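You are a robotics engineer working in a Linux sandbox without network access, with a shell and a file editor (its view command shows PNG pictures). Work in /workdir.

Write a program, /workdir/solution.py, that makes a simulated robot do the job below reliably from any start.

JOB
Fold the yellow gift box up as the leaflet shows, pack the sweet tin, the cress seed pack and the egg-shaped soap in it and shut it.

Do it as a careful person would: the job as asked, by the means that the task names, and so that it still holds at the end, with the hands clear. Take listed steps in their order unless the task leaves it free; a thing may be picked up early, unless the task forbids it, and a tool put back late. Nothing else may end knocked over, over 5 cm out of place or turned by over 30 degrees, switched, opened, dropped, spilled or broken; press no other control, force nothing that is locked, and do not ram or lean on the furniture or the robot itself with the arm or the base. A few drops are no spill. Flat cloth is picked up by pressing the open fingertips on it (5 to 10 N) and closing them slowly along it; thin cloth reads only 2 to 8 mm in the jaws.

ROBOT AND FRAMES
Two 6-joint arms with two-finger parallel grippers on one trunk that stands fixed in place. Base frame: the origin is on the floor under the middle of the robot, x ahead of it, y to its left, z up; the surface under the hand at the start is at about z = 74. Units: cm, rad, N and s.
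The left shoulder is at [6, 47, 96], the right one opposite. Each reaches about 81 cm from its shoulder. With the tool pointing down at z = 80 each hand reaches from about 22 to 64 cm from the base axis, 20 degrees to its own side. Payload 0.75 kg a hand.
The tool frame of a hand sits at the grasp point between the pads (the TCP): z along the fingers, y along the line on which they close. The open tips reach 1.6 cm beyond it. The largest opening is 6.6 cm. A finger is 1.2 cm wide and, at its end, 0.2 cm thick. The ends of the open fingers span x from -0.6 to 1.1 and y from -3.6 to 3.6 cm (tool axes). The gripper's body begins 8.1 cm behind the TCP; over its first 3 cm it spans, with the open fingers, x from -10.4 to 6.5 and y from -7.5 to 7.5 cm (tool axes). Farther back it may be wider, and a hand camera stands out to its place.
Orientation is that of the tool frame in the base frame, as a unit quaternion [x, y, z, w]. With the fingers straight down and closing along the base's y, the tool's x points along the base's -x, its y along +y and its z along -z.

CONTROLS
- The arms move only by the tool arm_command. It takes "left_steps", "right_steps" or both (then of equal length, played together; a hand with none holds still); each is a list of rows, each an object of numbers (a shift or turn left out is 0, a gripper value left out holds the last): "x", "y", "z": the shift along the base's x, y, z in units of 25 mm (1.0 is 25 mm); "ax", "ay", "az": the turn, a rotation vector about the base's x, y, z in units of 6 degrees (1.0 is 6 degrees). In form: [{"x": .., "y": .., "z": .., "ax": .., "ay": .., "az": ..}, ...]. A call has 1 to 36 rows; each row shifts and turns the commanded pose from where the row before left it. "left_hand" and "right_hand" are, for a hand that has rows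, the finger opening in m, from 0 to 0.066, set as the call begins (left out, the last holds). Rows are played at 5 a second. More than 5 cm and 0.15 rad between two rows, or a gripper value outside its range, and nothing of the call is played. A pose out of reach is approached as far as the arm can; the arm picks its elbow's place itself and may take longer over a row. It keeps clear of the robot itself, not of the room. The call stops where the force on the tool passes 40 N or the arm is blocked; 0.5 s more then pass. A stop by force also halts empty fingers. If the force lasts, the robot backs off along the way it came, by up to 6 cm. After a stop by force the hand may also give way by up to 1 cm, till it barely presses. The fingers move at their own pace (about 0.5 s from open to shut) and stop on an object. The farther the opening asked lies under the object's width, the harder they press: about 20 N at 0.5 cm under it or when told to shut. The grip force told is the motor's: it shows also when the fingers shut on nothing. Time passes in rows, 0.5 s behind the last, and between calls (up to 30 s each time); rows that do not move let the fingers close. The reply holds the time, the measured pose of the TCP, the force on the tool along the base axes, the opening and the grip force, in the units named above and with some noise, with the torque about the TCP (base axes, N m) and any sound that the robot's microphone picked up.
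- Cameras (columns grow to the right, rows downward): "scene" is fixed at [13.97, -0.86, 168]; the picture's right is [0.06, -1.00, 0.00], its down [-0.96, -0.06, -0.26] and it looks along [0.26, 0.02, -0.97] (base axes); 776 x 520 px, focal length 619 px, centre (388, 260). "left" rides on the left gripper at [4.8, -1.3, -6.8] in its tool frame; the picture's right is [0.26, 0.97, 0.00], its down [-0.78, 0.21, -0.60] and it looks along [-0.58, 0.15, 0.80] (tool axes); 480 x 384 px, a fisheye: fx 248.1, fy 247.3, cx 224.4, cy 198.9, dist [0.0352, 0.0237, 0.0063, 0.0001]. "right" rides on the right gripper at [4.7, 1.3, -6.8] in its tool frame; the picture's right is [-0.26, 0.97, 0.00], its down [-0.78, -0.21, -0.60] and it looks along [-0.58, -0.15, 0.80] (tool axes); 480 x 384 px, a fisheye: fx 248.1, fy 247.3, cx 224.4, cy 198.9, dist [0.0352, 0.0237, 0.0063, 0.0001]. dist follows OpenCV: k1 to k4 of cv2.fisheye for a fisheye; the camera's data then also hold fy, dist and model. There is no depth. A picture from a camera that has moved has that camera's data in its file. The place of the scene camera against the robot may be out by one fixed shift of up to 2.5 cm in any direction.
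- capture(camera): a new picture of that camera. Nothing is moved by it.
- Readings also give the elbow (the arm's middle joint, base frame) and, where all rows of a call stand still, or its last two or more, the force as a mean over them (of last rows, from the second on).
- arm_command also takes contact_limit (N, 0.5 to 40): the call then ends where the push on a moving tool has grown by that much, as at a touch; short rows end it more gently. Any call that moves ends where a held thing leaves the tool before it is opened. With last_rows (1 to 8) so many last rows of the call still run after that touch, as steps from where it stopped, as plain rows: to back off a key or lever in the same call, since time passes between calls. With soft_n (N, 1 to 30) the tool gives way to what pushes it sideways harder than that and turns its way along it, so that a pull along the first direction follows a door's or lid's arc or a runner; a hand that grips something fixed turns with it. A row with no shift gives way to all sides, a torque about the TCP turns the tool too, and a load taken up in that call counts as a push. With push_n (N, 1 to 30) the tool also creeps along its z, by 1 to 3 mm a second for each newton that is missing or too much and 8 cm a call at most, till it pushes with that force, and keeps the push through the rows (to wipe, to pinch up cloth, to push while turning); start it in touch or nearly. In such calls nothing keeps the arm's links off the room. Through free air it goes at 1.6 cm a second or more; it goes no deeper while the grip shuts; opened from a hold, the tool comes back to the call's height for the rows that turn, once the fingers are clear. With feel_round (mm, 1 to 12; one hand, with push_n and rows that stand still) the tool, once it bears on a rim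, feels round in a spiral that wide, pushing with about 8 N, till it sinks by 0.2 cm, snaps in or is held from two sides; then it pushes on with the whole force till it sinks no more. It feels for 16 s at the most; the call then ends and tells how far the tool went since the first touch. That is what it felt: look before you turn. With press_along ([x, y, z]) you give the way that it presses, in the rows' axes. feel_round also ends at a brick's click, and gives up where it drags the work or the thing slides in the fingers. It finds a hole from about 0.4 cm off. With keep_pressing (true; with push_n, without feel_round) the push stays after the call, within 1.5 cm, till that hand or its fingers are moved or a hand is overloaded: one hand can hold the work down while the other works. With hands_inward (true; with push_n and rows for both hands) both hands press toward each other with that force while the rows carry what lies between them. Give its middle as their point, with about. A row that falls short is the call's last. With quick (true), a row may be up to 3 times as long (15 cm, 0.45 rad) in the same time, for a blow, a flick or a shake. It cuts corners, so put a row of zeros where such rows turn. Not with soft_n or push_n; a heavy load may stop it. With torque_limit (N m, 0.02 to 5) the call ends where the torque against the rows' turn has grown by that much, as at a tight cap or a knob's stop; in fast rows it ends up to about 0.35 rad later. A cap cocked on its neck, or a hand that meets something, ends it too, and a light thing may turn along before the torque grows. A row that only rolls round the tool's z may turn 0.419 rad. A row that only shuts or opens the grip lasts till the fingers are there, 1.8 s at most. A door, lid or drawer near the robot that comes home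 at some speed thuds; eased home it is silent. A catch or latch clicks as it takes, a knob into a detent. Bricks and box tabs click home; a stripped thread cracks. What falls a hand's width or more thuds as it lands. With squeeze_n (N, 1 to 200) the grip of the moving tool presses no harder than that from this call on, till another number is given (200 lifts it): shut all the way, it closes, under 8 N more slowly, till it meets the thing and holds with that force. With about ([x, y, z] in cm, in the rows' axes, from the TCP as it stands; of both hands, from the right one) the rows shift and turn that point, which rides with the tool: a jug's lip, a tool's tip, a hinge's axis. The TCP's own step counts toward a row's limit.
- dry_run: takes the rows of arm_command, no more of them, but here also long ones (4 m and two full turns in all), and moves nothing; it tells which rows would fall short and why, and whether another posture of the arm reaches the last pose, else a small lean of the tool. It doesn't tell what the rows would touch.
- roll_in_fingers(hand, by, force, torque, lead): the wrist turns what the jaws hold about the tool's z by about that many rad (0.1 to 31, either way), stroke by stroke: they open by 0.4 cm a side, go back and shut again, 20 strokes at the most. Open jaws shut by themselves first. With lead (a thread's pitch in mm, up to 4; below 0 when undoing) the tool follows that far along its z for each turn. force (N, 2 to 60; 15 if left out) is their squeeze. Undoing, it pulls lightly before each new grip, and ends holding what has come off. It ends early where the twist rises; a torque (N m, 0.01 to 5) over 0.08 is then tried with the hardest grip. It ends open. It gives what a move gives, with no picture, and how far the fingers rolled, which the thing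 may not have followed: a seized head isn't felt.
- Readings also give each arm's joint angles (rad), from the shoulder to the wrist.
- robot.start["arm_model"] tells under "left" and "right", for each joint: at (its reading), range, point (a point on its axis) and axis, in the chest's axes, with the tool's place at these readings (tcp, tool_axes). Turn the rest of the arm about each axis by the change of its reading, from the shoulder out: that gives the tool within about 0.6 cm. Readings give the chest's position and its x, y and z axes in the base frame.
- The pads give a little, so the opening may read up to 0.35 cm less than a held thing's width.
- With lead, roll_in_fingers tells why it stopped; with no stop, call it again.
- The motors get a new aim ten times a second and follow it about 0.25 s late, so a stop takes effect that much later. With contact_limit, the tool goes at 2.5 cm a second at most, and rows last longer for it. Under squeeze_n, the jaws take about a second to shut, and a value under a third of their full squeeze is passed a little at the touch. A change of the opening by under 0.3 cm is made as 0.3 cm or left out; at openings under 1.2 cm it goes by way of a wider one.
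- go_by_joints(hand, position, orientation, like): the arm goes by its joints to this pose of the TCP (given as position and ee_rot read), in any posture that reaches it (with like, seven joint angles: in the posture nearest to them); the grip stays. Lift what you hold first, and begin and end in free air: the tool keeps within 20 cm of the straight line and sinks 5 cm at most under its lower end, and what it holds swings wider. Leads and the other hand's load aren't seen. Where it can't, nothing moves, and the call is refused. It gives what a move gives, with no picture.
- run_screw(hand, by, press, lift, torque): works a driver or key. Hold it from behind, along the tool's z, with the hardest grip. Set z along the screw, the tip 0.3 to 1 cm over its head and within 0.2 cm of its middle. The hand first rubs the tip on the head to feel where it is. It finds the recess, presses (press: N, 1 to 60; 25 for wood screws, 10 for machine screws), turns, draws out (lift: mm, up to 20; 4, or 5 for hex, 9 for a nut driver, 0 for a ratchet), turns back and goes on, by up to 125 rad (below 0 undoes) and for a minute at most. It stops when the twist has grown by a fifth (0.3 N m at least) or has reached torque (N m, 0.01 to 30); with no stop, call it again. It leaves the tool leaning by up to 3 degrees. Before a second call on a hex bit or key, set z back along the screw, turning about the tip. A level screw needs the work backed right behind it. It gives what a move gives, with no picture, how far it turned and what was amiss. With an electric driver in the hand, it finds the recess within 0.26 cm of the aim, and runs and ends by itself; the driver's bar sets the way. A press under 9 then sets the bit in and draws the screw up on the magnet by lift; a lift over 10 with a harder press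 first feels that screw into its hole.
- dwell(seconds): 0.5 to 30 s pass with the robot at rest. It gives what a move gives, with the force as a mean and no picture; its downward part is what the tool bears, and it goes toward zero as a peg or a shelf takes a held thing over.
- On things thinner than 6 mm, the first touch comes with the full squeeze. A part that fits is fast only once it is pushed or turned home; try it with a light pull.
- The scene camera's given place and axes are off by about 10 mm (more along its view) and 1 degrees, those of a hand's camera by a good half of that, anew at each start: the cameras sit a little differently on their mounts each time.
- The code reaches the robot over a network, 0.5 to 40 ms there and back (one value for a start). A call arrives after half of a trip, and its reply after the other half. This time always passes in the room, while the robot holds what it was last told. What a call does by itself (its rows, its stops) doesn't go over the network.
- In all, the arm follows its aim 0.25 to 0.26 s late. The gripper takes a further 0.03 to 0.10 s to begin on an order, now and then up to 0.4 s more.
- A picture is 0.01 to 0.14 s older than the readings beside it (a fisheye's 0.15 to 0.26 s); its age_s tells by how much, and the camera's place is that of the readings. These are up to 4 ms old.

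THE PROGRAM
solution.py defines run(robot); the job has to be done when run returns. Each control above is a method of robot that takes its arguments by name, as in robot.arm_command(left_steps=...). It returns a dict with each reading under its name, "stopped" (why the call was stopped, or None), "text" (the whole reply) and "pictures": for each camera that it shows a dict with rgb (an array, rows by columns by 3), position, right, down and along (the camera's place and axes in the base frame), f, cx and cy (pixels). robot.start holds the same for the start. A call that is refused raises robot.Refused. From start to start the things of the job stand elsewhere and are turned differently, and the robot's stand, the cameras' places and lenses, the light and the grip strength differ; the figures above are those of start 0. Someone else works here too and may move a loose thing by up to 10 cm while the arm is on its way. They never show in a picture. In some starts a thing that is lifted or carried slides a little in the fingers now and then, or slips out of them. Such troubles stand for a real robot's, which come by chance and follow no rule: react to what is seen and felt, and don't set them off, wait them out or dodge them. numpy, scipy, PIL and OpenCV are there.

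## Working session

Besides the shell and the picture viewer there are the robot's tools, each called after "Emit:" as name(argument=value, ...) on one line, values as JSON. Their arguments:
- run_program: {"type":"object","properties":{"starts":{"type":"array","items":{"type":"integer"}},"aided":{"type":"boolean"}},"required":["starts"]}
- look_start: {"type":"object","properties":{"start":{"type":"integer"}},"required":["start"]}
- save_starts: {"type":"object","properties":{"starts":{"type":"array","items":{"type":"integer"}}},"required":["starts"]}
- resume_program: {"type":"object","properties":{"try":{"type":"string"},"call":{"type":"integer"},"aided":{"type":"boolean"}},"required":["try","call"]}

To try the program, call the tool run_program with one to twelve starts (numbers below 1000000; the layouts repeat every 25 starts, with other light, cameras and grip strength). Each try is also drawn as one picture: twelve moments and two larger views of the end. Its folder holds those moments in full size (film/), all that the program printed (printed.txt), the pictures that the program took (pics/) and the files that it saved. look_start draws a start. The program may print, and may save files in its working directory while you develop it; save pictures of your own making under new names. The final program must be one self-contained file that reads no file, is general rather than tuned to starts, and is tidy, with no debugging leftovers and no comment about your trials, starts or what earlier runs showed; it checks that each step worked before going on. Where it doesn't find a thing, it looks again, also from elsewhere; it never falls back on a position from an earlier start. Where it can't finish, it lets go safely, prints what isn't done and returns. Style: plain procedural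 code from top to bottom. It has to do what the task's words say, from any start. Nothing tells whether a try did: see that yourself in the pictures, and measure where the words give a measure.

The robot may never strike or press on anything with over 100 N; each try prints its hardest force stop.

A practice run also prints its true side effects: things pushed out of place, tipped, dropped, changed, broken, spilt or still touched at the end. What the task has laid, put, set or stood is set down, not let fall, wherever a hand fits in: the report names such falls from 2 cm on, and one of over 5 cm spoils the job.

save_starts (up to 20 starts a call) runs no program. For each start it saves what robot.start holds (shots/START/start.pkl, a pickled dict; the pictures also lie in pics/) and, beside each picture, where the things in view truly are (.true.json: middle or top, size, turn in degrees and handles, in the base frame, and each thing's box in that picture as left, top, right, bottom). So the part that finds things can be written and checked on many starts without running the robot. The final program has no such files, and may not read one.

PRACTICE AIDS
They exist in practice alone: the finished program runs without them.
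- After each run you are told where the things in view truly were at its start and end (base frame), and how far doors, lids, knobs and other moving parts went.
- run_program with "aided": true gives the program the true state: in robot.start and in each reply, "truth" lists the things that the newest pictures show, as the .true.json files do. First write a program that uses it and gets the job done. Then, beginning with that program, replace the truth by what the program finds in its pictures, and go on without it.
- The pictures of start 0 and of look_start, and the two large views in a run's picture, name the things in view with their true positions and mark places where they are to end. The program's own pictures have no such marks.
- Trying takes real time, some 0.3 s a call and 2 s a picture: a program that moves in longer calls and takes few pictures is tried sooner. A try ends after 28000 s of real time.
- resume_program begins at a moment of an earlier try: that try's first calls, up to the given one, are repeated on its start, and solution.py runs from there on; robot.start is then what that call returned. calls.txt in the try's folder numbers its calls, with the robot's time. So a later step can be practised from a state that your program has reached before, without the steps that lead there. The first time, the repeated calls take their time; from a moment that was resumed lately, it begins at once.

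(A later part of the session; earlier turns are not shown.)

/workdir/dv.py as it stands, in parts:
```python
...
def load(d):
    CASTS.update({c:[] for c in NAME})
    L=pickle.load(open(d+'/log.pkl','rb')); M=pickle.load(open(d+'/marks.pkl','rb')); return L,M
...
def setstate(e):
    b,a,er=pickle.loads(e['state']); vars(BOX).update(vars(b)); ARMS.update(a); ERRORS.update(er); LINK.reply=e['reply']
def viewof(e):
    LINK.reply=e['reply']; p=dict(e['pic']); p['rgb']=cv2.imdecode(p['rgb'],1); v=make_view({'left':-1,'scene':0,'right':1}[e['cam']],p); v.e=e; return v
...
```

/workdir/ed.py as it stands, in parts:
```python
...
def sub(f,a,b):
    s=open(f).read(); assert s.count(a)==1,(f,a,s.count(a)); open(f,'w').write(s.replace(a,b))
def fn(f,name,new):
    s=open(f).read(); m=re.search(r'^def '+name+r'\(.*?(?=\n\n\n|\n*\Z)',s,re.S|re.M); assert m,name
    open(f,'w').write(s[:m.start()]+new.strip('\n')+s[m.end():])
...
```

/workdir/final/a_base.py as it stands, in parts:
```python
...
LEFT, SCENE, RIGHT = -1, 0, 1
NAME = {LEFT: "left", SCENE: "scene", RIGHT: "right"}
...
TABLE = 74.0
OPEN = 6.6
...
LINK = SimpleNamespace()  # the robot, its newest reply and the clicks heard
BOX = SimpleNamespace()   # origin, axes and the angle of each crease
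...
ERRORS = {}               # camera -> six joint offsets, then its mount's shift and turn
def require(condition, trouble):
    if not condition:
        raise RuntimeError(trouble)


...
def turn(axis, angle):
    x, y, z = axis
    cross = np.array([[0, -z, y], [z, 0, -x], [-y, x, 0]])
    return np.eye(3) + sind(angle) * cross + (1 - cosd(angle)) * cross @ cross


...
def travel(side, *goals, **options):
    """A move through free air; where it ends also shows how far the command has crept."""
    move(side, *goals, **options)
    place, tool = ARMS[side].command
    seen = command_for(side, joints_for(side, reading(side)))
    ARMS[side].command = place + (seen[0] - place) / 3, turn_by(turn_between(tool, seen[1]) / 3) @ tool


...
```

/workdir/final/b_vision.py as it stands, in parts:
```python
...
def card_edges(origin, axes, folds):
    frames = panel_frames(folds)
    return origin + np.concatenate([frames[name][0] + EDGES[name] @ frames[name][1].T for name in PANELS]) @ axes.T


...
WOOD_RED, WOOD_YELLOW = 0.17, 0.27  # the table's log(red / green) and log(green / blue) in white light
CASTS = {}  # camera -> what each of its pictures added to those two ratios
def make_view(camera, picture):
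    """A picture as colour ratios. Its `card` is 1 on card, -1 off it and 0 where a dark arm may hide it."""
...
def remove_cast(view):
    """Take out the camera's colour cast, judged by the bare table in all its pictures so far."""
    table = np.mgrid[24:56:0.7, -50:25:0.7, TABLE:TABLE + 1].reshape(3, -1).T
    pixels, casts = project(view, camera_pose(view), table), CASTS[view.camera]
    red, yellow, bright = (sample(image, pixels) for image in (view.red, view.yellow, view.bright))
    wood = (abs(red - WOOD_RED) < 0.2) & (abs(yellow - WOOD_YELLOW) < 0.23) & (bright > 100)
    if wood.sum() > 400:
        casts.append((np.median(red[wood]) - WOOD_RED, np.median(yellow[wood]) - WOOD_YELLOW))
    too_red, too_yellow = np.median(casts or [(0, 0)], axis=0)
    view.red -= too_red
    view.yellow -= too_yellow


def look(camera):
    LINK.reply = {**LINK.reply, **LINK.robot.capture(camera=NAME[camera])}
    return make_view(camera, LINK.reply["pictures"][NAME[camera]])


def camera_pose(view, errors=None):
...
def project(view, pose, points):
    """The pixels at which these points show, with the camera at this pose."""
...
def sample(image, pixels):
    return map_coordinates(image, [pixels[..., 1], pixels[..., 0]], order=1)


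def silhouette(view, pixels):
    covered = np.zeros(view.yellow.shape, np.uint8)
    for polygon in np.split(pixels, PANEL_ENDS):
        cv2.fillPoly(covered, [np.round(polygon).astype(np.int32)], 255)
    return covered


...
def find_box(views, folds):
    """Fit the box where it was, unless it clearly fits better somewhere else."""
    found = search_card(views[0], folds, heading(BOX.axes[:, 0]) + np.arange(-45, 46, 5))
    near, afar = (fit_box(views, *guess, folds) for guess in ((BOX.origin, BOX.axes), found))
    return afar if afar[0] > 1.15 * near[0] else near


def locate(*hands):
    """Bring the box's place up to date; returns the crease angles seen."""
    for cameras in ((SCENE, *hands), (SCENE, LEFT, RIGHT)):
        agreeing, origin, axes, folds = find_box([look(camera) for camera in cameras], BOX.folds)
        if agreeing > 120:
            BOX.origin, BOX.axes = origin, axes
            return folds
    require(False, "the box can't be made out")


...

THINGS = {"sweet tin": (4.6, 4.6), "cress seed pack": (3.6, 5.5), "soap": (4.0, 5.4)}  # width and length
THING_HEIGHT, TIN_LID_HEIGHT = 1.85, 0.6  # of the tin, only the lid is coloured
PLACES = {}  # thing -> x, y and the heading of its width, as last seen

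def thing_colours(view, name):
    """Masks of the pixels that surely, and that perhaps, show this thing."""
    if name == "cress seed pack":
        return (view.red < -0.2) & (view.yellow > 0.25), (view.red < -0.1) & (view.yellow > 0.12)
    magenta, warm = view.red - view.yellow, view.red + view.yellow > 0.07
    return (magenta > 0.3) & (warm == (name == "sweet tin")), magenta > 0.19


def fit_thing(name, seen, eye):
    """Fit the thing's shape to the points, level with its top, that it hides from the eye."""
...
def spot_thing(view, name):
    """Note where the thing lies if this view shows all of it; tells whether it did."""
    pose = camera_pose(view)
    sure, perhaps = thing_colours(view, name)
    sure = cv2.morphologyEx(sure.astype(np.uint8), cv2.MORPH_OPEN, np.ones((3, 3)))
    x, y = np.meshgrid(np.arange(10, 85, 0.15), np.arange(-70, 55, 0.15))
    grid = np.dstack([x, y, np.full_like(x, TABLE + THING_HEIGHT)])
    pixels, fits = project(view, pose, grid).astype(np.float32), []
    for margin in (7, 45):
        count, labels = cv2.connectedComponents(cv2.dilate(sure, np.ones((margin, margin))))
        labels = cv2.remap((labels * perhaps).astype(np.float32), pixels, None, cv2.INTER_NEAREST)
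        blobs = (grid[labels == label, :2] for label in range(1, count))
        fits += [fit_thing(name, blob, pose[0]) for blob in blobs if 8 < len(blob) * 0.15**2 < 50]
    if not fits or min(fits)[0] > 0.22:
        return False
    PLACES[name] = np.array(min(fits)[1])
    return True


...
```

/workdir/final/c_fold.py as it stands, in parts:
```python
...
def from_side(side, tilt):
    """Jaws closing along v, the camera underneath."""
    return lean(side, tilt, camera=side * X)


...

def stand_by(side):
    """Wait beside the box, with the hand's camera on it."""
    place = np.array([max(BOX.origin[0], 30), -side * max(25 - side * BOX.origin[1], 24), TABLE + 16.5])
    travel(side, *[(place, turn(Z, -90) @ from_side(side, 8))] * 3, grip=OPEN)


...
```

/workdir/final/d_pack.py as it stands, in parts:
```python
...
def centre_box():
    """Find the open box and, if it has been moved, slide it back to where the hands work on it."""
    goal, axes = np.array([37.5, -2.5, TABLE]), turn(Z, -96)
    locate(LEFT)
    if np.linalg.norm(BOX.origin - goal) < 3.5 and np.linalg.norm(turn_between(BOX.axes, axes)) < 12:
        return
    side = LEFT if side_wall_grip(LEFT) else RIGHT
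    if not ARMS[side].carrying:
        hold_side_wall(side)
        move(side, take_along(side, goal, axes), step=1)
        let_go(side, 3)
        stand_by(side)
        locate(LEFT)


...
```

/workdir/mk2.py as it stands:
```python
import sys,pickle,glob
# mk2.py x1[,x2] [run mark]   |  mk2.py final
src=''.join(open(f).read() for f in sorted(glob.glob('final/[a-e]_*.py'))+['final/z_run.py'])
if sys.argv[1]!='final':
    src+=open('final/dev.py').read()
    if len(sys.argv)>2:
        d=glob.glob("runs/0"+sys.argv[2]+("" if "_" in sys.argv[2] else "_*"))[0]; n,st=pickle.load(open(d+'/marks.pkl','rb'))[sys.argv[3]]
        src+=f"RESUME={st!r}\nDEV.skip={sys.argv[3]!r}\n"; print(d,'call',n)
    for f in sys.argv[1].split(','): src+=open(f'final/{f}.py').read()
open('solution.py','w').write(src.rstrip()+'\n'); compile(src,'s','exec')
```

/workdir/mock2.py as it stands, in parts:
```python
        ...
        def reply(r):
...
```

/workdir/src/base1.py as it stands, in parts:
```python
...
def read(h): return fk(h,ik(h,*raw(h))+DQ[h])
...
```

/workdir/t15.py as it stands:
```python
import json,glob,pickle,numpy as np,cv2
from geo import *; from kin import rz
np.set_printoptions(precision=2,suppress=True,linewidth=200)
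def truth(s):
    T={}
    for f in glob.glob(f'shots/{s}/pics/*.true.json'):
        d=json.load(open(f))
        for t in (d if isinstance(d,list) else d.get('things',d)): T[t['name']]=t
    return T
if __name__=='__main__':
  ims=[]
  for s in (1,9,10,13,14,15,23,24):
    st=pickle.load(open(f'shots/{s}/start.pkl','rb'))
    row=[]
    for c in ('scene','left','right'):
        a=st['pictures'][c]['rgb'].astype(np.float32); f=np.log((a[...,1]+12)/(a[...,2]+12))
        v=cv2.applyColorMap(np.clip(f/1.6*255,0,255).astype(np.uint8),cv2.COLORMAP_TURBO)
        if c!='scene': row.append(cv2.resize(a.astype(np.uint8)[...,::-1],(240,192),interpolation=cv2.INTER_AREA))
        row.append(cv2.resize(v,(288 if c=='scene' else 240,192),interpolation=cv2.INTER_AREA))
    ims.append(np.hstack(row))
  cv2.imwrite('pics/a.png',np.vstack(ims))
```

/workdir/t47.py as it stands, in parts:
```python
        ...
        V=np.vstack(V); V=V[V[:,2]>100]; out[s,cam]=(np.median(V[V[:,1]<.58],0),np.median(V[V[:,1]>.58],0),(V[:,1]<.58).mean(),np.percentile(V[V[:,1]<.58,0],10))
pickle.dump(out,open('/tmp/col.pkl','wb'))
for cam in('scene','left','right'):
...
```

```bash
cd /workdir && cat ed.py && cat > /tmp/e1.py <<'EOF'
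from ed import *
fn(B,'thing_colours','''def thing_colours(view, name):
    """Masks of the pixels that surely show this thing, that perhaps do, and that have its hue."""
    if name == "cress seed pack":
        return (view.red < -0.2) & (view.yellow > 0.25), (view.red < -0.1) & (view.yellow > 0.12), view.red < 0
    magenta, hue = view.red - view.yellow, (view.red + view.yellow > 0.07) == (name == "sweet tin")
    return (magenta > 0.3) & hue, magenta > 0.19, hue
''')
sub(B,'''    sure, perhaps = thing_colours(view, name)
''','''    sure, perhaps, hue = thing_colours(view, name)
''')
sub(B,'''        blobs = (grid[labels == label, :2] for label in range(1, count))
        fits += [fit_thing(name, blob, pose[0]) for blob in blobs if 8 < len(blob) * 0.15**2 < 50]
''','''        for blob in (labels == label for label in range(1, count)):
            if 8 < blob.sum() * 0.15**2 < 50 and sample(1.0 * hue, pixels[blob]).mean() > 0.55:
                fits.append(fit_thing(name, grid[blob, :2], pose[0]))
''')
EOF
PYTHONPATH=. python /tmp/e1.py && python mk2.py x2 && cat t43.py | head -50; ls runs | tail -30; ls runs/063_start9715 runs/063_start9715/pics | head -30
```

```text
import re
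def sub(f,a,b):
    s=open(f).read(); assert s.count(a)==1,(f,a,s.count(a)); open(f,'w').write(s.replace(a,b))
def fn(f,name,new):
    s=open(f).read(); m=re.search(r'^def '+name+r'\(.*?(?=\n\n\n|\n*\Z)',s,re.S|re.M); assert m,name
    open(f,'w').write(s[:m.start()]+new.strip('\n')+s[m.end():])
A,B,C,D,R='final/a_base.py','final/b_vision.py','final/c_fold.py','final/d_pack.py','final/z_run.py'
from dv import *
np.set_printoptions(precision=1,suppress=True,linewidth=200)
for d in sorted(sum((glob.glob('runs/0'+a) for a in sys.argv[1:]),[])):
    L,M=load(d); s=''; last={-1:-9,1:-9}
    for e in L:
        if e['call']!='arm_command' or e['n']<=M['prepare'][0]: continue
        setstate(e); r=e['reply']
        for k in(-1,1):
            F=np.linalg.norm(r[NAME[k]+'_wrist_force']+ARMS[k].load); g=measured(k)[0]-ARMS[k].aim[0]
            if F>24 or np.linalg.norm(g)>1.5:
                stage=e.get('who') or next((q for q,v in M.items() if v[0]>=e['n']),'?')[:11]
                if e['n']>last[k]+6: s+=f" [{e['n']} {stage} {NAME[k][0]} F{F:.0f} {g@BOX.axes}]"
                last[k]=e['n']
    if s: print(d[6:],re.sub(' +',' ',s))
059_start46
059_start47
059_start48
059_start49
060_start35
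061_start35
062_start1067
062_start1169
062_start1270
062_start150
062_start252
062_start355
062_start457
062_start559
062_start661
062_start762
062_start864
062_start966
063_start10818
063_start11921
063_start13023
063_start14124
063_start2001
063_start3103
063_start4204
063_start5306
063_start6408
063_start7510
063_start8613
063_start9715
runs/063_start9715:
calls.txt
film
film.png
pics
printed.txt
solution.py

runs/063_start9715/pics:
000_left.json
000_left.png
000_right.json
000_right.png
000_scene.json
000_scene.png
004_scene.json
004_scene.png
008_left.json
008_left.png
011_left.json
011_left.png
013_left.json
013_left.png
016_left.json
016_left.png
020_left.json
020_left.png
023_left.json
023_left.png
025_left.json
```

```bash
cd /workdir && nproc && cat > t49.py <<'EOF'
import os; os.environ['OMP_NUM_THREADS']='1'; os.environ['OPENBLAS_NUM_THREADS']='1'
from dv import *
import collections,multiprocessing as mp
cv2.setNumThreads(1)
V={'plain':(1,1,1),'blue':(.92,1,1.12),'warm':(1.08,1,.88),'bright':(1.3,1.3,1.3),'dark':(.7,.7,.7)}
def job(a):
    d,k=a; L,M=load(d); C=collections.Counter(); bad=[]
    for e in L:
        if e['call']=='capture' and (e['n']<M['clear_table'][0] or M.get('fold_left_side',(9999,))[0]<e['n']<M.get('pack_all',(9999,))[0]):
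            setstate(e); p=dict(e['pic']); p['rgb']=np.clip(cv2.imdecode(p['rgb'],1)*np.array(V[k]),0,255).astype(np.uint8)
            v=make_view({'left':-1,'scene':0,'right':1}[e['cam']],p)
            if e['n']>M['prepare'][0]:
                for n in THINGS:
                    t=e['truth'].get('egg-shaped soap' if n=='soap' else n)
                    if t and spot_thing(v,n):
                        err=np.linalg.norm(PLACES[n][:2]-t['centre'][:2]); C[n[:5],'ok' if err<1.5 else 'BAD']+=1
                        if err>=1.5: bad.append((d[5:],e['n'],e['cam'],n[:5],round(err,1)))
    return k,C,bad
if __name__=='__main__':
    ks=sys.argv[2:] or V
    T=collections.defaultdict(collections.Counter); Bd=collections.defaultdict(list)
    with mp.Pool() as P:
        for k,C,bad in P.imap_unordered(job,[(d,k) for d in sorted(glob.glob('runs/0'+sys.argv[1])) for k in ks]): T[k]+=C; Bd[k]+=bad
    for k in ks: print(k,sorted(T[k].items()),Bd[k][:12])
EOF
time timeout 570 python t49.py '59_start4[0678]'
```

```text
2
plain [(('cress', 'BAD'), 8), (('cress', 'ok'), 83), (('soap', 'BAD'), 9), (('soap', 'ok'), 83), (('sweet', 'BAD'), 4), (('sweet', 'ok'), 122)] [('059_start40', 56, 'right', 'soap', np.float64(1.5)), ('059_start40', 65, 'right', 'soap', np.float64(1.6)), ('059_start40', 360, 'scene', 'sweet', np.float64(1.9)), ('059_start40', 360, 'scene', 'cress', np.float64(1.8)), ('059_start40', 362, 'scene', 'sweet', np.float64(1.9)), ('059_start40', 362, 'scene', 'cress', np.float64(1.8)), ('059_start40', 364, 'right', 'sweet', np.float64(1.9)), ('059_start40', 369, 'scene', 'cress', np.float64(1.8)), ('059_start40', 369, 'scene', 'soap', np.float64(1.6)), ('059_start40', 376, 'scene', 'cress', np.float64(1.8)), ('059_start40', 377, 'left', 'soap', np.float64(1.5)), ('059_start40',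 378, 'scene', 'cress', np.float64(1.8))]
blue [(('cress', 'BAD'), 8), (('cress', 'ok'), 83), (('soap', 'BAD'), 8), (('soap', 'ok'), 84), (('sweet', 'BAD'), 4), (('sweet', 'ok'), 122)] [('059_start40', 56, 'right', 'soap', np.float64(1.6)), ('059_start40', 65, 'right', 'soap', np.float64(1.6)), ('059_start40', 87, 'right', 'soap', np.float64(1.5)), ('059_start40', 360, 'scene', 'sweet', np.float64(1.9)), ('059_start40', 360, 'scene', 'cress', np.float64(1.8)), ('059_start40', 362, 'scene', 'sweet', np.float64(1.9)), ('059_start40', 362, 'scene', 'cress', np.float64(1.8)), ('059_start40', 364, 'right', 'sweet', np.float64(1.9)), ('059_start40', 369, 'scene', 'cress', np.float64(1.8)), ('059_start40', 369, 'scene', 'soap', np.float64(1.6)), ('059_start40', 376, 'scene', 'cress', np.float64(1.8)), ('059_start40', 378, 'scene', 'cress', np.float64(1.8))]
warm [(('cress', 'BAD'), 8), (('cress', 'ok'), 83), (('soap', 'BAD'), 8), (('soap', 'ok'), 81), (('sweet', 'BAD'), 4), (('sweet', 'ok'), 122)] [('059_start40', 56, 'right', 'soap', np.float64(1.6)), ('059_start40', 65, 'right', 'soap', np.float64(1.5)), ('059_start40', 87, 'right', 'soap', np.float64(1.5)), ('059_start40', 360, 'scene', 'sweet', np.float64(1.9)), ('059_start40', 360, 'scene', 'cress', np.float64(1.8)), ('059_start40', 362, 'scene', 'sweet', np.float64(1.9)), ('059_start40', 362, 'scene', 'cress', np.float64(1.8)), ('059_start40', 364, 'right', 'sweet', np.float64(1.9)), ('059_start40', 369, 'scene', 'cress', np.float64(1.8)), ('059_start40', 369, 'scene', 'soap', np.float64(1.6)), ('059_start40', 376, 'scene', 'cress', np.float64(1.8)), ('059_start40', 377, 'left', 'soap', np.float64(1.5))]
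bright [(('cress', 'BAD'), 8), (('cress', 'ok'), 79), (('soap', 'BAD'), 10), (('soap', 'ok'), 75), (('sweet', 'BAD'), 5), (('sweet', 'ok'), 105)] [('059_start40', 56, 'right', 'soap', np.float64(1.6)), ('059_start40', 65, 'right', 'soap', np.float64(1.5)), ('059_start40', 360, 'scene', 'sweet', np.float64(1.8)), ('059_start40', 360, 'scene', 'cress', np.float64(1.8)), ('059_start40', 362, 'scene', 'sweet', np.float64(1.9)), ('059_start40', 362, 'scene', 'cress', np.float64(1.8)), ('059_start40', 364, 'right', 'sweet', np.float64(1.9)), ('059_start40', 369, 'scene', 'cress', np.float64(1.8)), ('059_start40', 369, 'scene', 'soap', np.float64(1.6)), ('059_start40', 376, 'scene', 'cress', np.float64(1.8)), ('059_start40', 377, 'left', 'soap', np.float64(1.5)), ('059_start40', 378, 'scene', 'cress', np.float64(1.8))]
dark [(('cress', 'BAD'), 8), (('cress', 'ok'), 83), (('soap', 'BAD'), 8), (('soap', 'ok'), 78), (('sweet', 'BAD'), 3), (('sweet', 'ok'), 123)] [('059_start40', 56, 'right', 'soap', np.float64(1.6)), ('059_start40', 65, 'right', 'soap', np.float64(1.6)), ('059_start40', 87, 'right', 'soap', np.float64(1.5)), ('059_start40', 360, 'scene', 'sweet', np.float64(1.9)), ('059_start40', 360, 'scene', 'cress', np.float64(1.8)), ('059_start40', 361, 'left', 'soap', np.float64(1.5)), ('059_start40', 362, 'scene', 'sweet', np.float64(1.9)), ('059_start40', 362, 'scene', 'cress', np.float64(1.8)), ('059_start40', 364, 'right', 'sweet', np.float64(1.9)), ('059_start40', 369, 'scene', 'cress', np.float64(1.8)), ('059_start40', 369, 'scene', 'soap', np.float64(1.6)), ('059_start40', 376, 'scene', 'cress', np.float64(1.8))]
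real	1m35.629s
user	2m51.591s
sys	0m15.737s
```

```bash
cd /workdir && sed -i "s/err<1.5/err<3/; s/err>=1.5/err>=3/; s/round(err,1)/float(round(err,1))/; s/'dark':/'glare':(1.6,1.6,1.6),'dark':/" t49.py && time timeout 570 python t49.py '59_*' plain bright glare
```

```text
plain [(('cress', 'BAD'), 1), (('cress', 'ok'), 236), (('soap', 'ok'), 241), (('sweet', 'BAD'), 1), (('sweet', 'ok'), 307)] [('059_start38', 318, 'right', 'sweet', 3.2), ('059_start49', 66, 'left', 'cress', 3.3)]
bright [(('cress', 'BAD'), 1), (('cress', 'ok'), 227), (('soap', 'BAD'), 1), (('soap', 'ok'), 224), (('sweet', 'BAD'), 1), (('sweet', 'ok'), 288)] [('059_start38', 318, 'right', 'sweet', 3.2), ('059_start48', 67, 'left', 'soap', 66.0), ('059_start49', 66, 'left', 'cress', 3.3)]
glare [(('cress', 'BAD'), 1), (('cress', 'ok'), 172), (('soap', 'ok'), 113), (('sweet', 'BAD'), 6), (('sweet', 'ok'), 214)] [('059_start46', 368, 'right', 'sweet', 42.2), ('059_start48', 86, 'scene', 'sweet', 10.6), ('059_start48', 312, 'scene', 'sweet', 10.6), ('059_start48', 314, 'scene', 'sweet', 10.6), ('059_start49', 66, 'left', 'cress', 3.2), ('059_start49', 360, 'right', 'sweet', 42.7), ('059_start49', 379, 'right', 'sweet', 43.2)]
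real	2m29.925s
user	4m24.687s
sys	0m25.052s
```

```bash
cd /workdir && cat > /tmp/e2.py <<'EOF'
from ed import *
sub(B,'''    magenta, hue = view.red - view.yellow, (view.red + view.yellow > 0.07) == (name == "sweet tin")
''','''    magenta, warmth = view.red - view.yellow, view.red + view.yellow
    hue = warmth > 0.1 if name == "sweet tin" else warmth < 0.02
''')
sub(B,'(abs(yellow - WOOD_YELLOW) < 0.23) & (bright > 100)','(abs(yellow - WOOD_YELLOW) < 0.23) & (100 < bright) & (bright < 248)')
EOF
PYTHONPATH=. python /tmp/e2.py && python mk2.py x2 && time timeout 570 python t49.py '59_*' plain bright glare blue warm
```

```text
plain [(('cress', 'BAD'), 1), (('cress', 'ok'), 236), (('soap', 'ok'), 241), (('sweet', 'BAD'), 1), (('sweet', 'ok'), 305)] [('059_start38', 318, 'right', 'sweet', 3.2), ('059_start49', 66, 'left', 'cress', 3.3)]
bright [(('cress', 'BAD'), 1), (('cress', 'ok'), 235), (('soap', 'BAD'), 1), (('soap', 'ok'), 231), (('sweet', 'ok'), 229)] [('059_start48', 67, 'left', 'soap', 66.0), ('059_start49', 66, 'left', 'cress', 3.3)]
glare [(('cress', 'BAD'), 1), (('cress', 'ok'), 232), (('soap', 'BAD'), 11), (('soap', 'ok'), 147), (('sweet', 'BAD'), 1), (('sweet', 'ok'), 72)] [('059_start26', 480, 'left', 'sweet', 4.6), ('059_start30', 70, 'left', 'soap', 72.6), ('059_start35', 50, 'scene', 'soap', 49.8), ('059_start35', 51, 'scene', 'soap', 49.8), ('059_start35', 52, 'scene', 'soap', 49.8), ('059_start35', 53, 'scene', 'soap', 49.8), ('059_start35', 63, 'scene', 'soap', 78.5), ('059_start35', 65, 'scene', 'soap', 78.5), ('059_start35', 75, 'scene', 'soap', 78.4), ('059_start35', 85, 'scene', 'soap', 78.4), ('059_start35', 86, 'scene', 'soap', 78.4), ('059_start35', 96, 'scene', 'soap', 46.4)]
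blue [(('cress', 'BAD'), 1), (('cress', 'ok'), 236), (('soap', 'ok'), 235), (('sweet', 'BAD'), 1), (('sweet', 'ok'), 305)] [('059_start38', 318, 'right', 'sweet', 3.2), ('059_start49', 66, 'left', 'cress', 3.3)]
warm [(('cress', 'BAD'), 1), (('cress', 'ok'), 236), (('soap', 'ok'), 235), (('sweet', 'BAD'), 2), (('sweet', 'ok'), 305)] [('059_start27', 326, 'left', 'sweet', 10.1), ('059_start38', 318, 'right', 'sweet', 3.3), ('059_start49', 66, 'left', 'cress', 3.2)]
real	3m57.176s
user	7m3.643s
sys	0m42.930s
```

```bash
cd /workdir && cat > t50.py <<'EOF'
from dv import *
import json
np.set_printoptions(precision=2,suppress=True,linewidth=200)
for d in sorted(glob.glob('shots/*')):
    CASTS.update({c:[] for c in NAME}); ERRORS.update({c:np.zeros(12) for c in NAME}); LINK.reply=pickle.load(open(d+'/start.pkl','rb')); v=make_view(0,LINK.reply['pictures']['scene'])
    s=f'{d[6:]:>6} cast {np.array(CASTS[0] or [(9,9)])[0]}'; sat=False
    for t in sorted(json.load(open(d+'/pics/000_scene.true.json'))['things'],key=lambda t:t['name']):
        if 'yellow' in t['name'] or 'cress' in t['name']: continue
        c=t['centre']; P=np.array([(c[0]+a,c[1]+b,75.85) for a in np.arange(-3,3.1,.2) for b in np.arange(-3,3.1,.2) if a*a+b*b<9]); px=project(v,camera_pose(v),P)
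        r,y=(sample(i,px) for i in(v.red,v.yellow)); m=r-y>.19
        if m.sum()>100:
            rgb=[int(np.median(sample(v.lens['rgb'][...,k],px)[m])) for k in range(3)]; sat|=max(rgb)>235
            s+=f" | {t['name'][:3]} {rgb} r{np.median(r[m]):.2f} y{np.median(y[m]):.2f} {spot_thing(v,'soap' if 'soap' in t['name'] else t['name'])}"
    if sat or d[6:] in('20000','20002','20004'): print(s)
EOF
python t50.py
```

```text
     1 cast [-0.   -0.01] | egg [181, 151, 215] r0.17 y-0.31 True | swe [239, 155, 184] r0.39 y-0.13 True
    10 cast [-0.03  0.01] | egg [170, 146, 203] r0.18 y-0.32 True | swe [251, 181, 210] r0.30 y-0.13 True
    11 cast [-0.02 -0.05] | egg [157, 133, 196] r0.17 y-0.32 True | swe [237, 156, 191] r0.37 y-0.10 True
    19 cast [ 0.01 -0.01] | egg [151, 124, 180] r0.17 y-0.33 True | swe [240, 156, 185] r0.39 y-0.13 True
     2 cast [0.03 0.  ] | egg [167, 135, 190] r0.17 y-0.32 True | swe [251, 162, 186] r0.37 y-0.12 True
    20 cast [0.03 0.02] | egg [188, 151, 210] r0.17 y-0.32 True | swe [252, 173, 197] r0.32 y-0.13 True
 20000 cast [-0.01  0.12] | egg [167, 140, 175] r0.18 y-0.33 True | swe [189, 119, 126] r0.43 y-0.14 True
 20001 cast [0.02 0.05] | egg [178, 146, 198] r0.17 y-0.33 True | swe [253, 194, 208] r0.23 y-0.11 True
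 20002 cast [ 0.   -0.01] | egg [103, 83, 122] r0.18 y-0.32 True | swe [190, 121, 147] r0.42 y-0.13 True
 20004 cast [0.01 0.05] | swe [221, 139, 156] r0.40 y-0.13 True
 20008 cast [-0.    0.01] | swe [249, 181, 207] r0.30 y-0.11 True
 20009 cast [0.01 0.02] | egg [184, 152, 208] r0.17 y-0.31 True | swe [245, 159, 183] r0.38 y-0.12 True
 20010 cast [-0.02  0.02] | egg [164, 138, 195] r0.18 y-0.33 False | swe [254, 207, 241] r0.22 y-0.16 False
 20011 cast [0.05 0.08] | egg [187, 145, 185] r0.19 y-0.31 True | swe [244, 158, 173] r0.31 y-0.12 True
 20015 cast [-0.02 -0.03] | egg [144, 122, 180] r0.17 y-0.33 True | swe [244, 165, 200] r0.35 y-0.11 True
 20016 cast [0.01 0.  ] | egg [135, 108, 156] r0.18 y-0.34 True | swe [238, 154, 180] r0.40 y-0.14 True
     3 cast [0.01 0.02] | swe [252, 185, 212] r0.28 y-0.14 True
     5 cast [0.02 0.02] | swe [252, 179, 203] r0.30 y-0.12 True
     9 cast [0.04 0.04] | egg [173, 137, 185] r0.17 y-0.31 False | swe [253, 184, 202] r0.25 y-0.12 True
```

```bash
cd /workdir && cat > /tmp/e3.py <<'EOF'
from ed import *
sub(B,'''    magenta, warmth = view.red - view.yellow, view.red + view.yellow
    hue = warmth > 0.1 if name == "sweet tin" else warmth < 0.02
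''','''    pink = view.red + view.yellow > np.where(view.bright > 245, -0.06, 0.11)  # glare clips the tin's red
    magenta, hue = view.red - view.yellow, pink == (name == "sweet tin")
''')
EOF
PYTHONPATH=. python /tmp/e3.py && python mk2.py x2 && python t50.py | grep False; time timeout 570 python t49.py '59_*' plain bright glare blue warm
```

```text
 20010 cast [-0.02  0.02] | egg [164, 138, 195] r0.18 y-0.33 False | swe [254, 207, 241] r0.22 y-0.16 True
     9 cast [0.04 0.04] | egg [173, 137, 185] r0.17 y-0.31 False | swe [253, 184, 202] r0.25 y-0.12 True
plain [(('cress', 'BAD'), 1), (('cress', 'ok'), 236), (('soap', 'ok'), 237), (('sweet', 'BAD'), 6), (('sweet', 'ok'), 305)] [('059_start38', 65, 'right', 'sweet', 66.5), ('059_start38', 87, 'right', 'sweet', 66.3), ('059_start38', 318, 'right', 'sweet', 3.2), ('059_start38', 345, 'right', 'sweet', 41.9), ('059_start38', 371, 'right', 'sweet', 41.7), ('059_start38', 374, 'right', 'sweet', 41.6), ('059_start49', 66, 'left', 'cress', 3.3)]
bright [(('cress', 'BAD'), 1), (('cress', 'ok'), 235), (('soap', 'ok'), 223), (('sweet', 'BAD'), 2), (('sweet', 'ok'), 276)] [('059_start40', 53, 'scene', 'sweet', 51.7), ('059_start40', 54, 'scene', 'sweet', 51.6), ('059_start49', 66, 'left', 'cress', 3.3)]
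glare [(('cress', 'BAD'), 1), (('cress', 'ok'), 232), (('soap', 'BAD'), 1), (('soap', 'ok'), 117), (('sweet', 'BAD'), 8), (('sweet', 'ok'), 182)] [('059_start26', 480, 'left', 'sweet', 4.6), ('059_start30', 348, 'right', 'sweet', 43.5), ('059_start35', 96, 'scene', 'soap', 46.4), ('059_start46', 76, 'scene', 'sweet', 71.4), ('059_start46', 86, 'scene', 'sweet', 71.5), ('059_start46', 87, 'scene', 'sweet', 71.6), ('059_start48', 51, 'scene', 'sweet', 59.9), ('059_start48', 54, 'scene', 'sweet', 60.0), ('059_start49', 66, 'left', 'cress', 3.2), ('059_start49', 357, 'right', 'sweet', 42.6)]
blue [(('cress', 'BAD'), 1), (('cress', 'ok'), 236), (('soap', 'ok'), 241), (('sweet', 'BAD'), 1), (('sweet', 'ok'), 305)] [('059_start38', 318, 'right', 'sweet', 3.2), ('059_start49', 66, 'left', 'cress', 3.3)]
warm [(('cress', 'BAD'), 1), (('cress', 'ok'), 236), (('soap', 'ok'), 233), (('sweet', 'BAD'), 4), (('sweet', 'ok'), 305)] [('059_start27', 326, 'left', 'sweet', 10.1), ('059_start38', 87, 'right', 'sweet', 66.2), ('059_start38', 318, 'right', 'sweet', 3.3), ('059_start38', 345, 'right', 'sweet', 41.9), ('059_start49', 66, 'left', 'cress', 3.2)]
real	3m51.063s
user	6m52.313s
sys	0m41.730s
```

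```bash
cd /workdir && cat > t51.py <<'EOF'
import os; os.environ['OMP_NUM_THREADS']='1'
from dv import *
import multiprocessing as mp
def job(d):
    L,M=load(d); out=[]
    for e in L:
        if e['call']=='capture' and (e['n']<M.get('clear_table',(0,))[0] or M.get('fold_left_side',(9999,))[0]<e['n']<M.get('pack_all',(9999,))[0]):
            setstate(e); v=viewof(e)
            if e['n']>M['prepare'][0]:
                for n,t in e['truth'].items():
                    if n[:3] not in('egg','swe'): continue
                    c=t['centre']; P=np.array([(c[0]+a,c[1]+b,75.85) for a in np.arange(-3,3.1,.2) for b in np.arange(-3,3.1,.2) if a*a+b*b<4]); px=project(v,camera_pose(v),P)
                    r,y=(sample(i,px) for i in(v.red,v.yellow)); m=r-y>.19
                    if m.sum()>170:
                        rgb=[np.median(sample(v.lens['rgb'][...,k],px)[m]) for k in range(3)]
                        u=abs((np.array(c)-BOX.origin)@BOX.axes)
                        out.append((n[:3],d[5:],e['n'],e['cam'],np.median(r[m]),np.median(y[m]),*rgb,u[0]<8 and u[1]<5,*px.mean(0)))
    return out
if __name__=='__main__':
    with mp.Pool() as P: O=sum(P.map(job,sorted(glob.glob('runs/05[2479]_*'))),[])
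    pickle.dump(O,open('/tmp/col.pkl','wb'))
    im=np.full((700,900,3),255,np.uint8)
    P=lambda r,y:(int(50+r*1200),int(150-y*1200))
    for k in np.arange(0,.7,.1): cv2.line(im,P(k,.1),P(k,-.45),(220,220,220)); cv2.putText(im,f'{k:.1f}',P(k,.1),0,.4,(0,0,0))
    for k in np.arange(-.4,.11,.1): cv2.line(im,P(0,k),P(.7,k),(220,220,220)); cv2.putText(im,f'{k:.1f}',P(-.035,k),0,.4,(0,0,0))
    cv2.line(im,P(0,.07),P(.5,-.43),(0,160,0)); cv2.line(im,P(0,-.3),P(.4,.1),(0,160,0))
    for o in O: cv2.circle(im,P(o[4],o[5]),4 if max(o[6:9])>245 else 1,((255,0,0) if not o[9] else (255,200,0)) if o[0]=='egg' else ((0,0,255) if not o[9] else (0,160,255)),1)
    cv2.imwrite('/tmp/col.png',im); print(len(O))
EOF
time python t51.py
```

```text
1955
real	0m16.198s
user	0m28.137s
sys	0m2.750s
```

View /tmp/col.png

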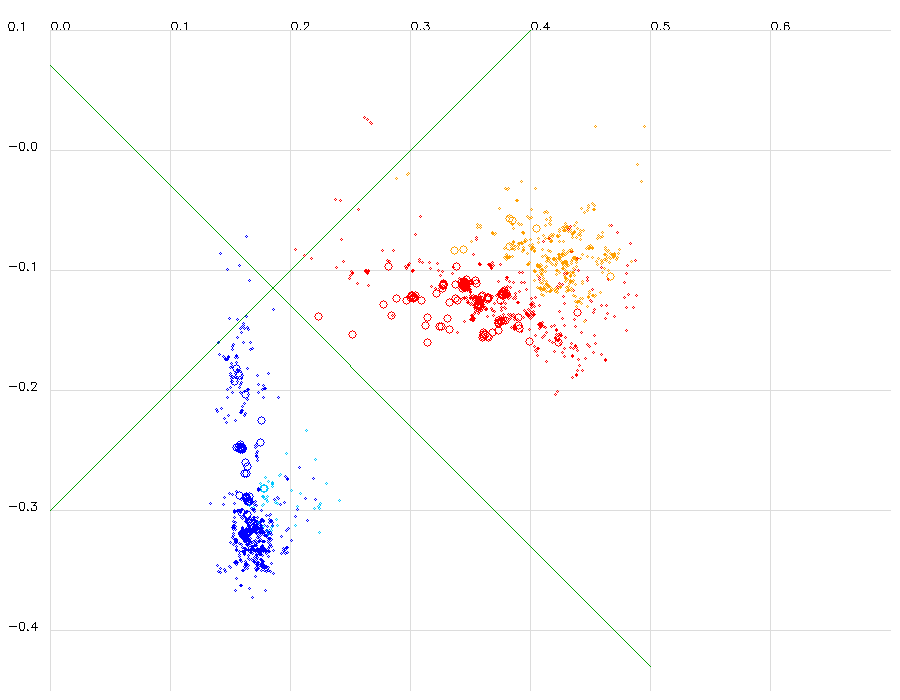

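```bash
cd /workdir && cat > /tmp/e4.py <<'EOF'
from ed import *
sub(B,'''    pink = view.red + view.yellow > np.where(view.bright > 245, -0.06, 0.11)  # glare clips the tin's red
    magenta, hue = view.red - view.yellow, pink == (name == "sweet tin")
''','''    magenta, pinkness = view.red - view.yellow, view.red + view.yellow / 2
    hue = pinkness > 0.13 if name == "sweet tin" else pinkness < 0.11
''')
EOF
PYTHONPATH=. python /tmp/e4.py && python mk2.py x2 && python t50.py | grep False; time timeout 570 python t49.py '59_*' plain bright glare blue warm
```

```text
 20010 cast [-0.02  0.02] | egg [164, 138, 195] r0.18 y-0.33 False | swe [254, 207, 241] r0.22 y-0.16 False
     9 cast [0.04 0.04] | egg [173, 137, 185] r0.17 y-0.31 False | swe [253, 184, 202] r0.25 y-0.12 True
plain [(('cress', 'BAD'), 1), (('cress', 'ok'), 236), (('soap', 'ok'), 240), (('sweet', 'BAD'), 1), (('sweet', 'ok'), 305)] [('059_start38', 318, 'right', 'sweet', 3.2), ('059_start49', 66, 'left', 'cress', 3.3)]
bright [(('cress', 'BAD'), 1), (('cress', 'ok'), 235), (('soap', 'BAD'), 1), (('soap', 'ok'), 231), (('sweet', 'BAD'), 1), (('sweet', 'ok'), 257)] [('059_start27', 329, 'left', 'sweet', 10.1), ('059_start48', 67, 'left', 'soap', 66.0), ('059_start49', 66, 'left', 'cress', 3.3)]
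glare [(('cress', 'BAD'), 1), (('cress', 'ok'), 232), (('soap', 'BAD'), 14), (('soap', 'ok'), 147), (('sweet', 'BAD'), 1), (('sweet', 'ok'), 101)] [('059_start26', 480, 'left', 'sweet', 4.6), ('059_start30', 70, 'left', 'soap', 72.6), ('059_start35', 50, 'scene', 'soap', 49.8), ('059_start35', 51, 'scene', 'soap', 49.8), ('059_start35', 52, 'scene', 'soap', 49.8), ('059_start35', 53, 'scene', 'soap', 49.8), ('059_start35', 63, 'scene', 'soap', 78.5), ('059_start35', 65, 'scene', 'soap', 78.5), ('059_start35', 75, 'scene', 'soap', 78.4), ('059_start35', 85, 'scene', 'soap', 78.4), ('059_start35', 86, 'scene', 'soap', 78.4), ('059_start35', 96, 'scene', 'soap', 46.4)]
blue [(('cress', 'BAD'), 1), (('cress', 'ok'), 236), (('soap', 'ok'), 234), (('sweet', 'BAD'), 1), (('sweet', 'ok'), 305)] [('059_start38', 318, 'right', 'sweet', 3.2), ('059_start49', 66, 'left', 'cress', 3.3)]
warm [(('cress', 'BAD'), 1), (('cress', 'ok'), 236), (('soap', 'ok'), 233), (('sweet', 'BAD'), 2), (('sweet', 'ok'), 305)] [('059_start27', 326, 'left', 'sweet', 10.1), ('059_start38', 318, 'right', 'sweet', 3.3), ('059_start49', 66, 'left', 'cress', 3.2)]
real	3m42.035s
user	6m36.392s
sys	0m39.814s
```

```bash
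cd /workdir && cat > /tmp/e5.py <<'EOF'
from ed import *
sub(B,'''    magenta, pinkness = view.red - view.yellow, view.red + view.yellow / 2
    hue = pinkness > 0.13 if name == "sweet tin" else pinkness < 0.11
''','''    magenta, pink = view.red - view.yellow, view.red + view.yellow / 2 > 0.11
    hue = pink if name == "sweet tin" else ~pink & (view.bright < 250)  # in glare, pink pales to lilac
''')
EOF
PYTHONPATH=. python /tmp/e5.py && python mk2.py x2 && python t50.py | grep False; time timeout 570 python t49.py '59_*' plain bright glare blue warm
```

```text
 20010 cast [-0.02  0.02] | egg [164, 138, 195] r0.18 y-0.33 False | swe [254, 207, 241] r0.22 y-0.16 True
     9 cast [0.04 0.04] | egg [173, 137, 185] r0.17 y-0.31 False | swe [253, 184, 202] r0.25 y-0.12 True
plain [(('cress', 'BAD'), 1), (('cress', 'ok'), 236), (('soap', 'ok'), 236), (('sweet', 'BAD'), 1), (('sweet', 'ok'), 304)] [('059_start38', 318, 'right', 'sweet', 3.2), ('059_start49', 66, 'left', 'cress', 3.3)]
bright [(('cress', 'BAD'), 1), (('cress', 'ok'), 235), (('soap', 'ok'), 207), (('sweet', 'BAD'), 1), (('sweet', 'ok'), 258)] [('059_start27', 329, 'left', 'sweet', 10.1), ('059_start49', 66, 'left', 'cress', 3.3)]
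glare [(('cress', 'BAD'), 1), (('cress', 'ok'), 232), (('soap', 'ok'), 100), (('sweet', 'BAD'), 1), (('sweet', 'ok'), 123)] [('059_start26', 480, 'left', 'sweet', 4.6), ('059_start49', 66, 'left', 'cress', 3.2)]
blue [(('cress', 'BAD'), 1), (('cress', 'ok'), 236), (('soap', 'ok'), 234), (('sweet', 'BAD'), 5), (('sweet', 'ok'), 305)] [('059_start38', 65, 'right', 'sweet', 66.5), ('059_start38', 87, 'right', 'sweet', 66.3), ('059_start38', 318, 'right', 'sweet', 3.2), ('059_start38', 345, 'right', 'sweet', 42.0), ('059_start38', 371, 'right', 'sweet', 41.7), ('059_start49', 66, 'left', 'cress', 3.3)]
warm [(('cress', 'BAD'), 1), (('cress', 'ok'), 236), (('soap', 'ok'), 227), (('sweet', 'BAD'), 2), (('sweet', 'ok'), 303)] [('059_start27', 326, 'left', 'sweet', 10.1), ('059_start38', 318, 'right', 'sweet', 3.3), ('059_start49', 66, 'left', 'cress', 3.2)]
real	3m32.217s
user	6m15.975s
sys	0m41.230s
```

```bash
cd /workdir && cat > /tmp/e6.py <<'EOF'
from ed import *
fn(B,'thing_colours','''def thing_colours(view, name):
    """Masks of the pixels that surely show this thing, that perhaps do, and that surely show another."""
    magenta, pinkness = view.red - view.yellow, view.red + view.yellow / 2
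    pink = (magenta > 0.3) & (pinkness > 0.135)
    lilac = (magenta > 0.3) & (pinkness < 0.115) & (view.bright < 250)  # in glare, pink pales to lilac
    if name == "cress seed pack":
        return (view.red < -0.2) & (view.yellow > 0.25), (view.red < -0.1) & (view.yellow > 0.12), pink | lilac
    return (pink, magenta > 0.19, lilac) if name == "sweet tin" else (lilac, magenta > 0.19, pink)
''')
sub(B,'''    sure, perhaps, hue = thing_colours(view, name)
''','''    sure, perhaps, other = thing_colours(view, name)
''')
sub(B,'sample(1.0 * hue, pixels[blob]).mean() > 0.55','sample(sure - 2.0 * other, pixels[blob]).sum() > 0')
EOF
PYTHONPATH=. python /tmp/e6.py && python mk2.py x2 && python t50.py | grep False; time timeout 570 python t49.py '59_*' plain bright glare blue warm
```

```text
 20010 cast [-0.02  0.02] | egg [164, 138, 195] r0.18 y-0.33 False | swe [254, 207, 241] r0.22 y-0.16 True
     9 cast [0.04 0.04] | egg [173, 137, 185] r0.17 y-0.31 False | swe [253, 184, 202] r0.25 y-0.12 True
plain [(('cress', 'BAD'), 1), (('cress', 'ok'), 236), (('soap', 'ok'), 239), (('sweet', 'BAD'), 1), (('sweet', 'ok'), 305)] [('059_start38', 318, 'right', 'sweet', 3.2), ('059_start49', 66, 'left', 'cress', 3.3)]
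bright [(('cress', 'BAD'), 1), (('cress', 'ok'), 235), (('soap', 'ok'), 225), (('sweet', 'BAD'), 1), (('sweet', 'ok'), 259)] [('059_start27', 329, 'left', 'sweet', 10.1), ('059_start49', 66, 'left', 'cress', 3.3)]
glare [(('cress', 'BAD'), 1), (('cress', 'ok'), 232), (('soap', 'ok'), 124), (('sweet', 'BAD'), 5), (('sweet', 'ok'), 162)] [('059_start26', 51, 'scene', 'sweet', 45.4), ('059_start26', 52, 'scene', 'sweet', 45.4), ('059_start26', 53, 'scene', 'sweet', 45.4), ('059_start26', 54, 'scene', 'sweet', 45.4), ('059_start26', 480, 'left', 'sweet', 4.6), ('059_start49', 66, 'left', 'cress', 3.2)]
blue [(('cress', 'BAD'), 1), (('cress', 'ok'), 236), (('soap', 'ok'), 238), (('sweet', 'BAD'), 1), (('sweet', 'ok'), 305)] [('059_start38', 318, 'right', 'sweet', 3.2), ('059_start49', 66, 'left', 'cress', 3.3)]
warm [(('cress', 'BAD'), 1), (('cress', 'ok'), 236), (('soap', 'ok'), 231), (('sweet', 'BAD'), 2), (('sweet', 'ok'), 305)] [('059_start27', 326, 'left', 'sweet', 10.1), ('059_start38', 318, 'right', 'sweet', 3.3), ('059_start49', 66, 'left', 'cress', 3.2)]
real	3m46.177s
user	6m40.818s
sys	0m44.254s
```

```bash
cd /workdir && cat > /tmp/e7.py <<'EOF'
from ed import *
s=open(B).read(); a=s.index('def locate('); b=s.index('THINGS = {'); open(B,'w').write(s[:a]+s[b:])
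fn(C,'stand_by','''def stand_by(side, height=16.5):
    """Wait beside the box, with the hand's camera on it."""
    place = np.array([max(BOX.origin[0], 30), -side * max(25 - side * BOX.origin[1], 24), TABLE + height])
    travel(side, *[(place, turn(Z, -90) @ from_side(side, 8))] * 3, grip=OPEN)


def box_views(*free_hands):
    """Sets of views of the box. For each further set, the free hands look from somewhere else."""
    yield [look(camera) for camera in (SCENE, *free_hands)]
    for height in (18, 23):
        for side in free_hands:
            stand_by(side, height)
        yield [look(camera) for camera in (SCENE, LEFT, RIGHT)]


def locate(*free_hands):
    """Bring the box's place up to date; returns the crease angles seen."""
    for views in box_views(*free_hands):
        agreeing, origin, axes, folds = find_box(views, BOX.folds)
        if agreeing > 120:
            BOX.origin, BOX.axes = origin, axes
            return folds
    require(False, "the box can't be made out")


def see_lid():
    """Bring the box's place and the lid's angle up to date, wherever the lid may stand."""
    def card_covered(fit):
        edges = card_edges(*fit[1:])[:, 0]
        return sum(view.card[silhouette(view, project(view, camera_pose(view), edges)) > 0].sum() for view in views)

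    for views in box_views(LEFT, RIGHT):
        fits = [find_box(views, {**BOX.folds, "lid": guess}) for guess in range(0, 91, 15)]
        agreeing, origin, axes, folds = max(fits, key=card_covered)
        if agreeing > 120:
            BOX.origin, BOX.axes, BOX.folds["lid"] = origin, axes, folds["lid"]
            return
    require(False, "the lid can't be made out")
''')
sub(D,'''turn(Z, -96)
    locate(LEFT)
''','''turn(Z, -96)
    stand_by(LEFT)
    locate(LEFT)
''')
EOF
PYTHONPATH=. python /tmp/e7.py && python mk2.py x2 && time timeout 570 python mock2.py 10 17 | tail -30
```

```text
17 grip_back_ear:887<raise_back_wall:903 {'r rail-table': 1.29}
17 grip_back_ear:890<raise_back_wall:903 {'r rail-table': 1.17}
17 crease_front_wall:950 {'r rail-trunk': 1.87}
17 crease_flap:977<fold_ear:992<fold_right_side:1099 {'r cube-table': 1.22}
17 crease_flap:977<fold_ear:992<fold_left_side:1114 {'l cube-table': 1.22}
17 roll_side_wall:1041<fold_left_side:1119 {'hands': (0.9, 'rrail', 'lrail')}
17 roll_side_wall:1044<fold_left_side:1119 {'hands': (0.8, 'rrail', 'lrail')}
17 roll_side_wall:1044<fold_left_side:1119 {'hands': (0.7, 'lrail', 'rrail')}
17 roll_side_wall:1044<fold_left_side:1119 {'hands': (0.6, 'lrail', 'rrail')}
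17 roll_side_wall:1044<fold_left_side:1119 {'hands': (1.0, 'lrail', 'rrail')}
17 lock_side_wall:1054<fold_left_side:1120 {'hands': (1.5, 'rrail', 'lrail')}
17 lock_side_wall:1057<fold_left_side:1120 {'hands': (0.7, 'rrail', 'lrail')}
17 lock_side_wall:1057<fold_left_side:1120 {'hands': (0.5, 'lrail', 'rrail')}
17 lock_side_wall:1057<fold_left_side:1120 {'hands': (0.8, 'lrail', 'rrail')}
17 lock_side_wall:1061<fold_left_side:1120 {'hands': (0.6, 'rrail', 'lrail')}
17 lock_side_wall:1068<fold_left_side:1120 {'hands': (1.5, 'rrail', 'lrail')}
17 lower_lid:1355<shut_lid:1370 {'rail-card': 0.1}
17 lower_lid:1356<shut_lid:1370 {'rail-card': -1.2}
17 lower_lid:1357<shut_lid:1370 {'rail-card': -0.9}
17 lift_off:803<lower_lid:1358<shut_lid:1370 {'rail-card': -1.0}
17 stand_by:696<lift_off:804<lower_lid:1358<shut_lid:1370 {'finger1-card': -1.4}
real	0m5.675s
user	0m5.765s
sys	0m0.068s
```

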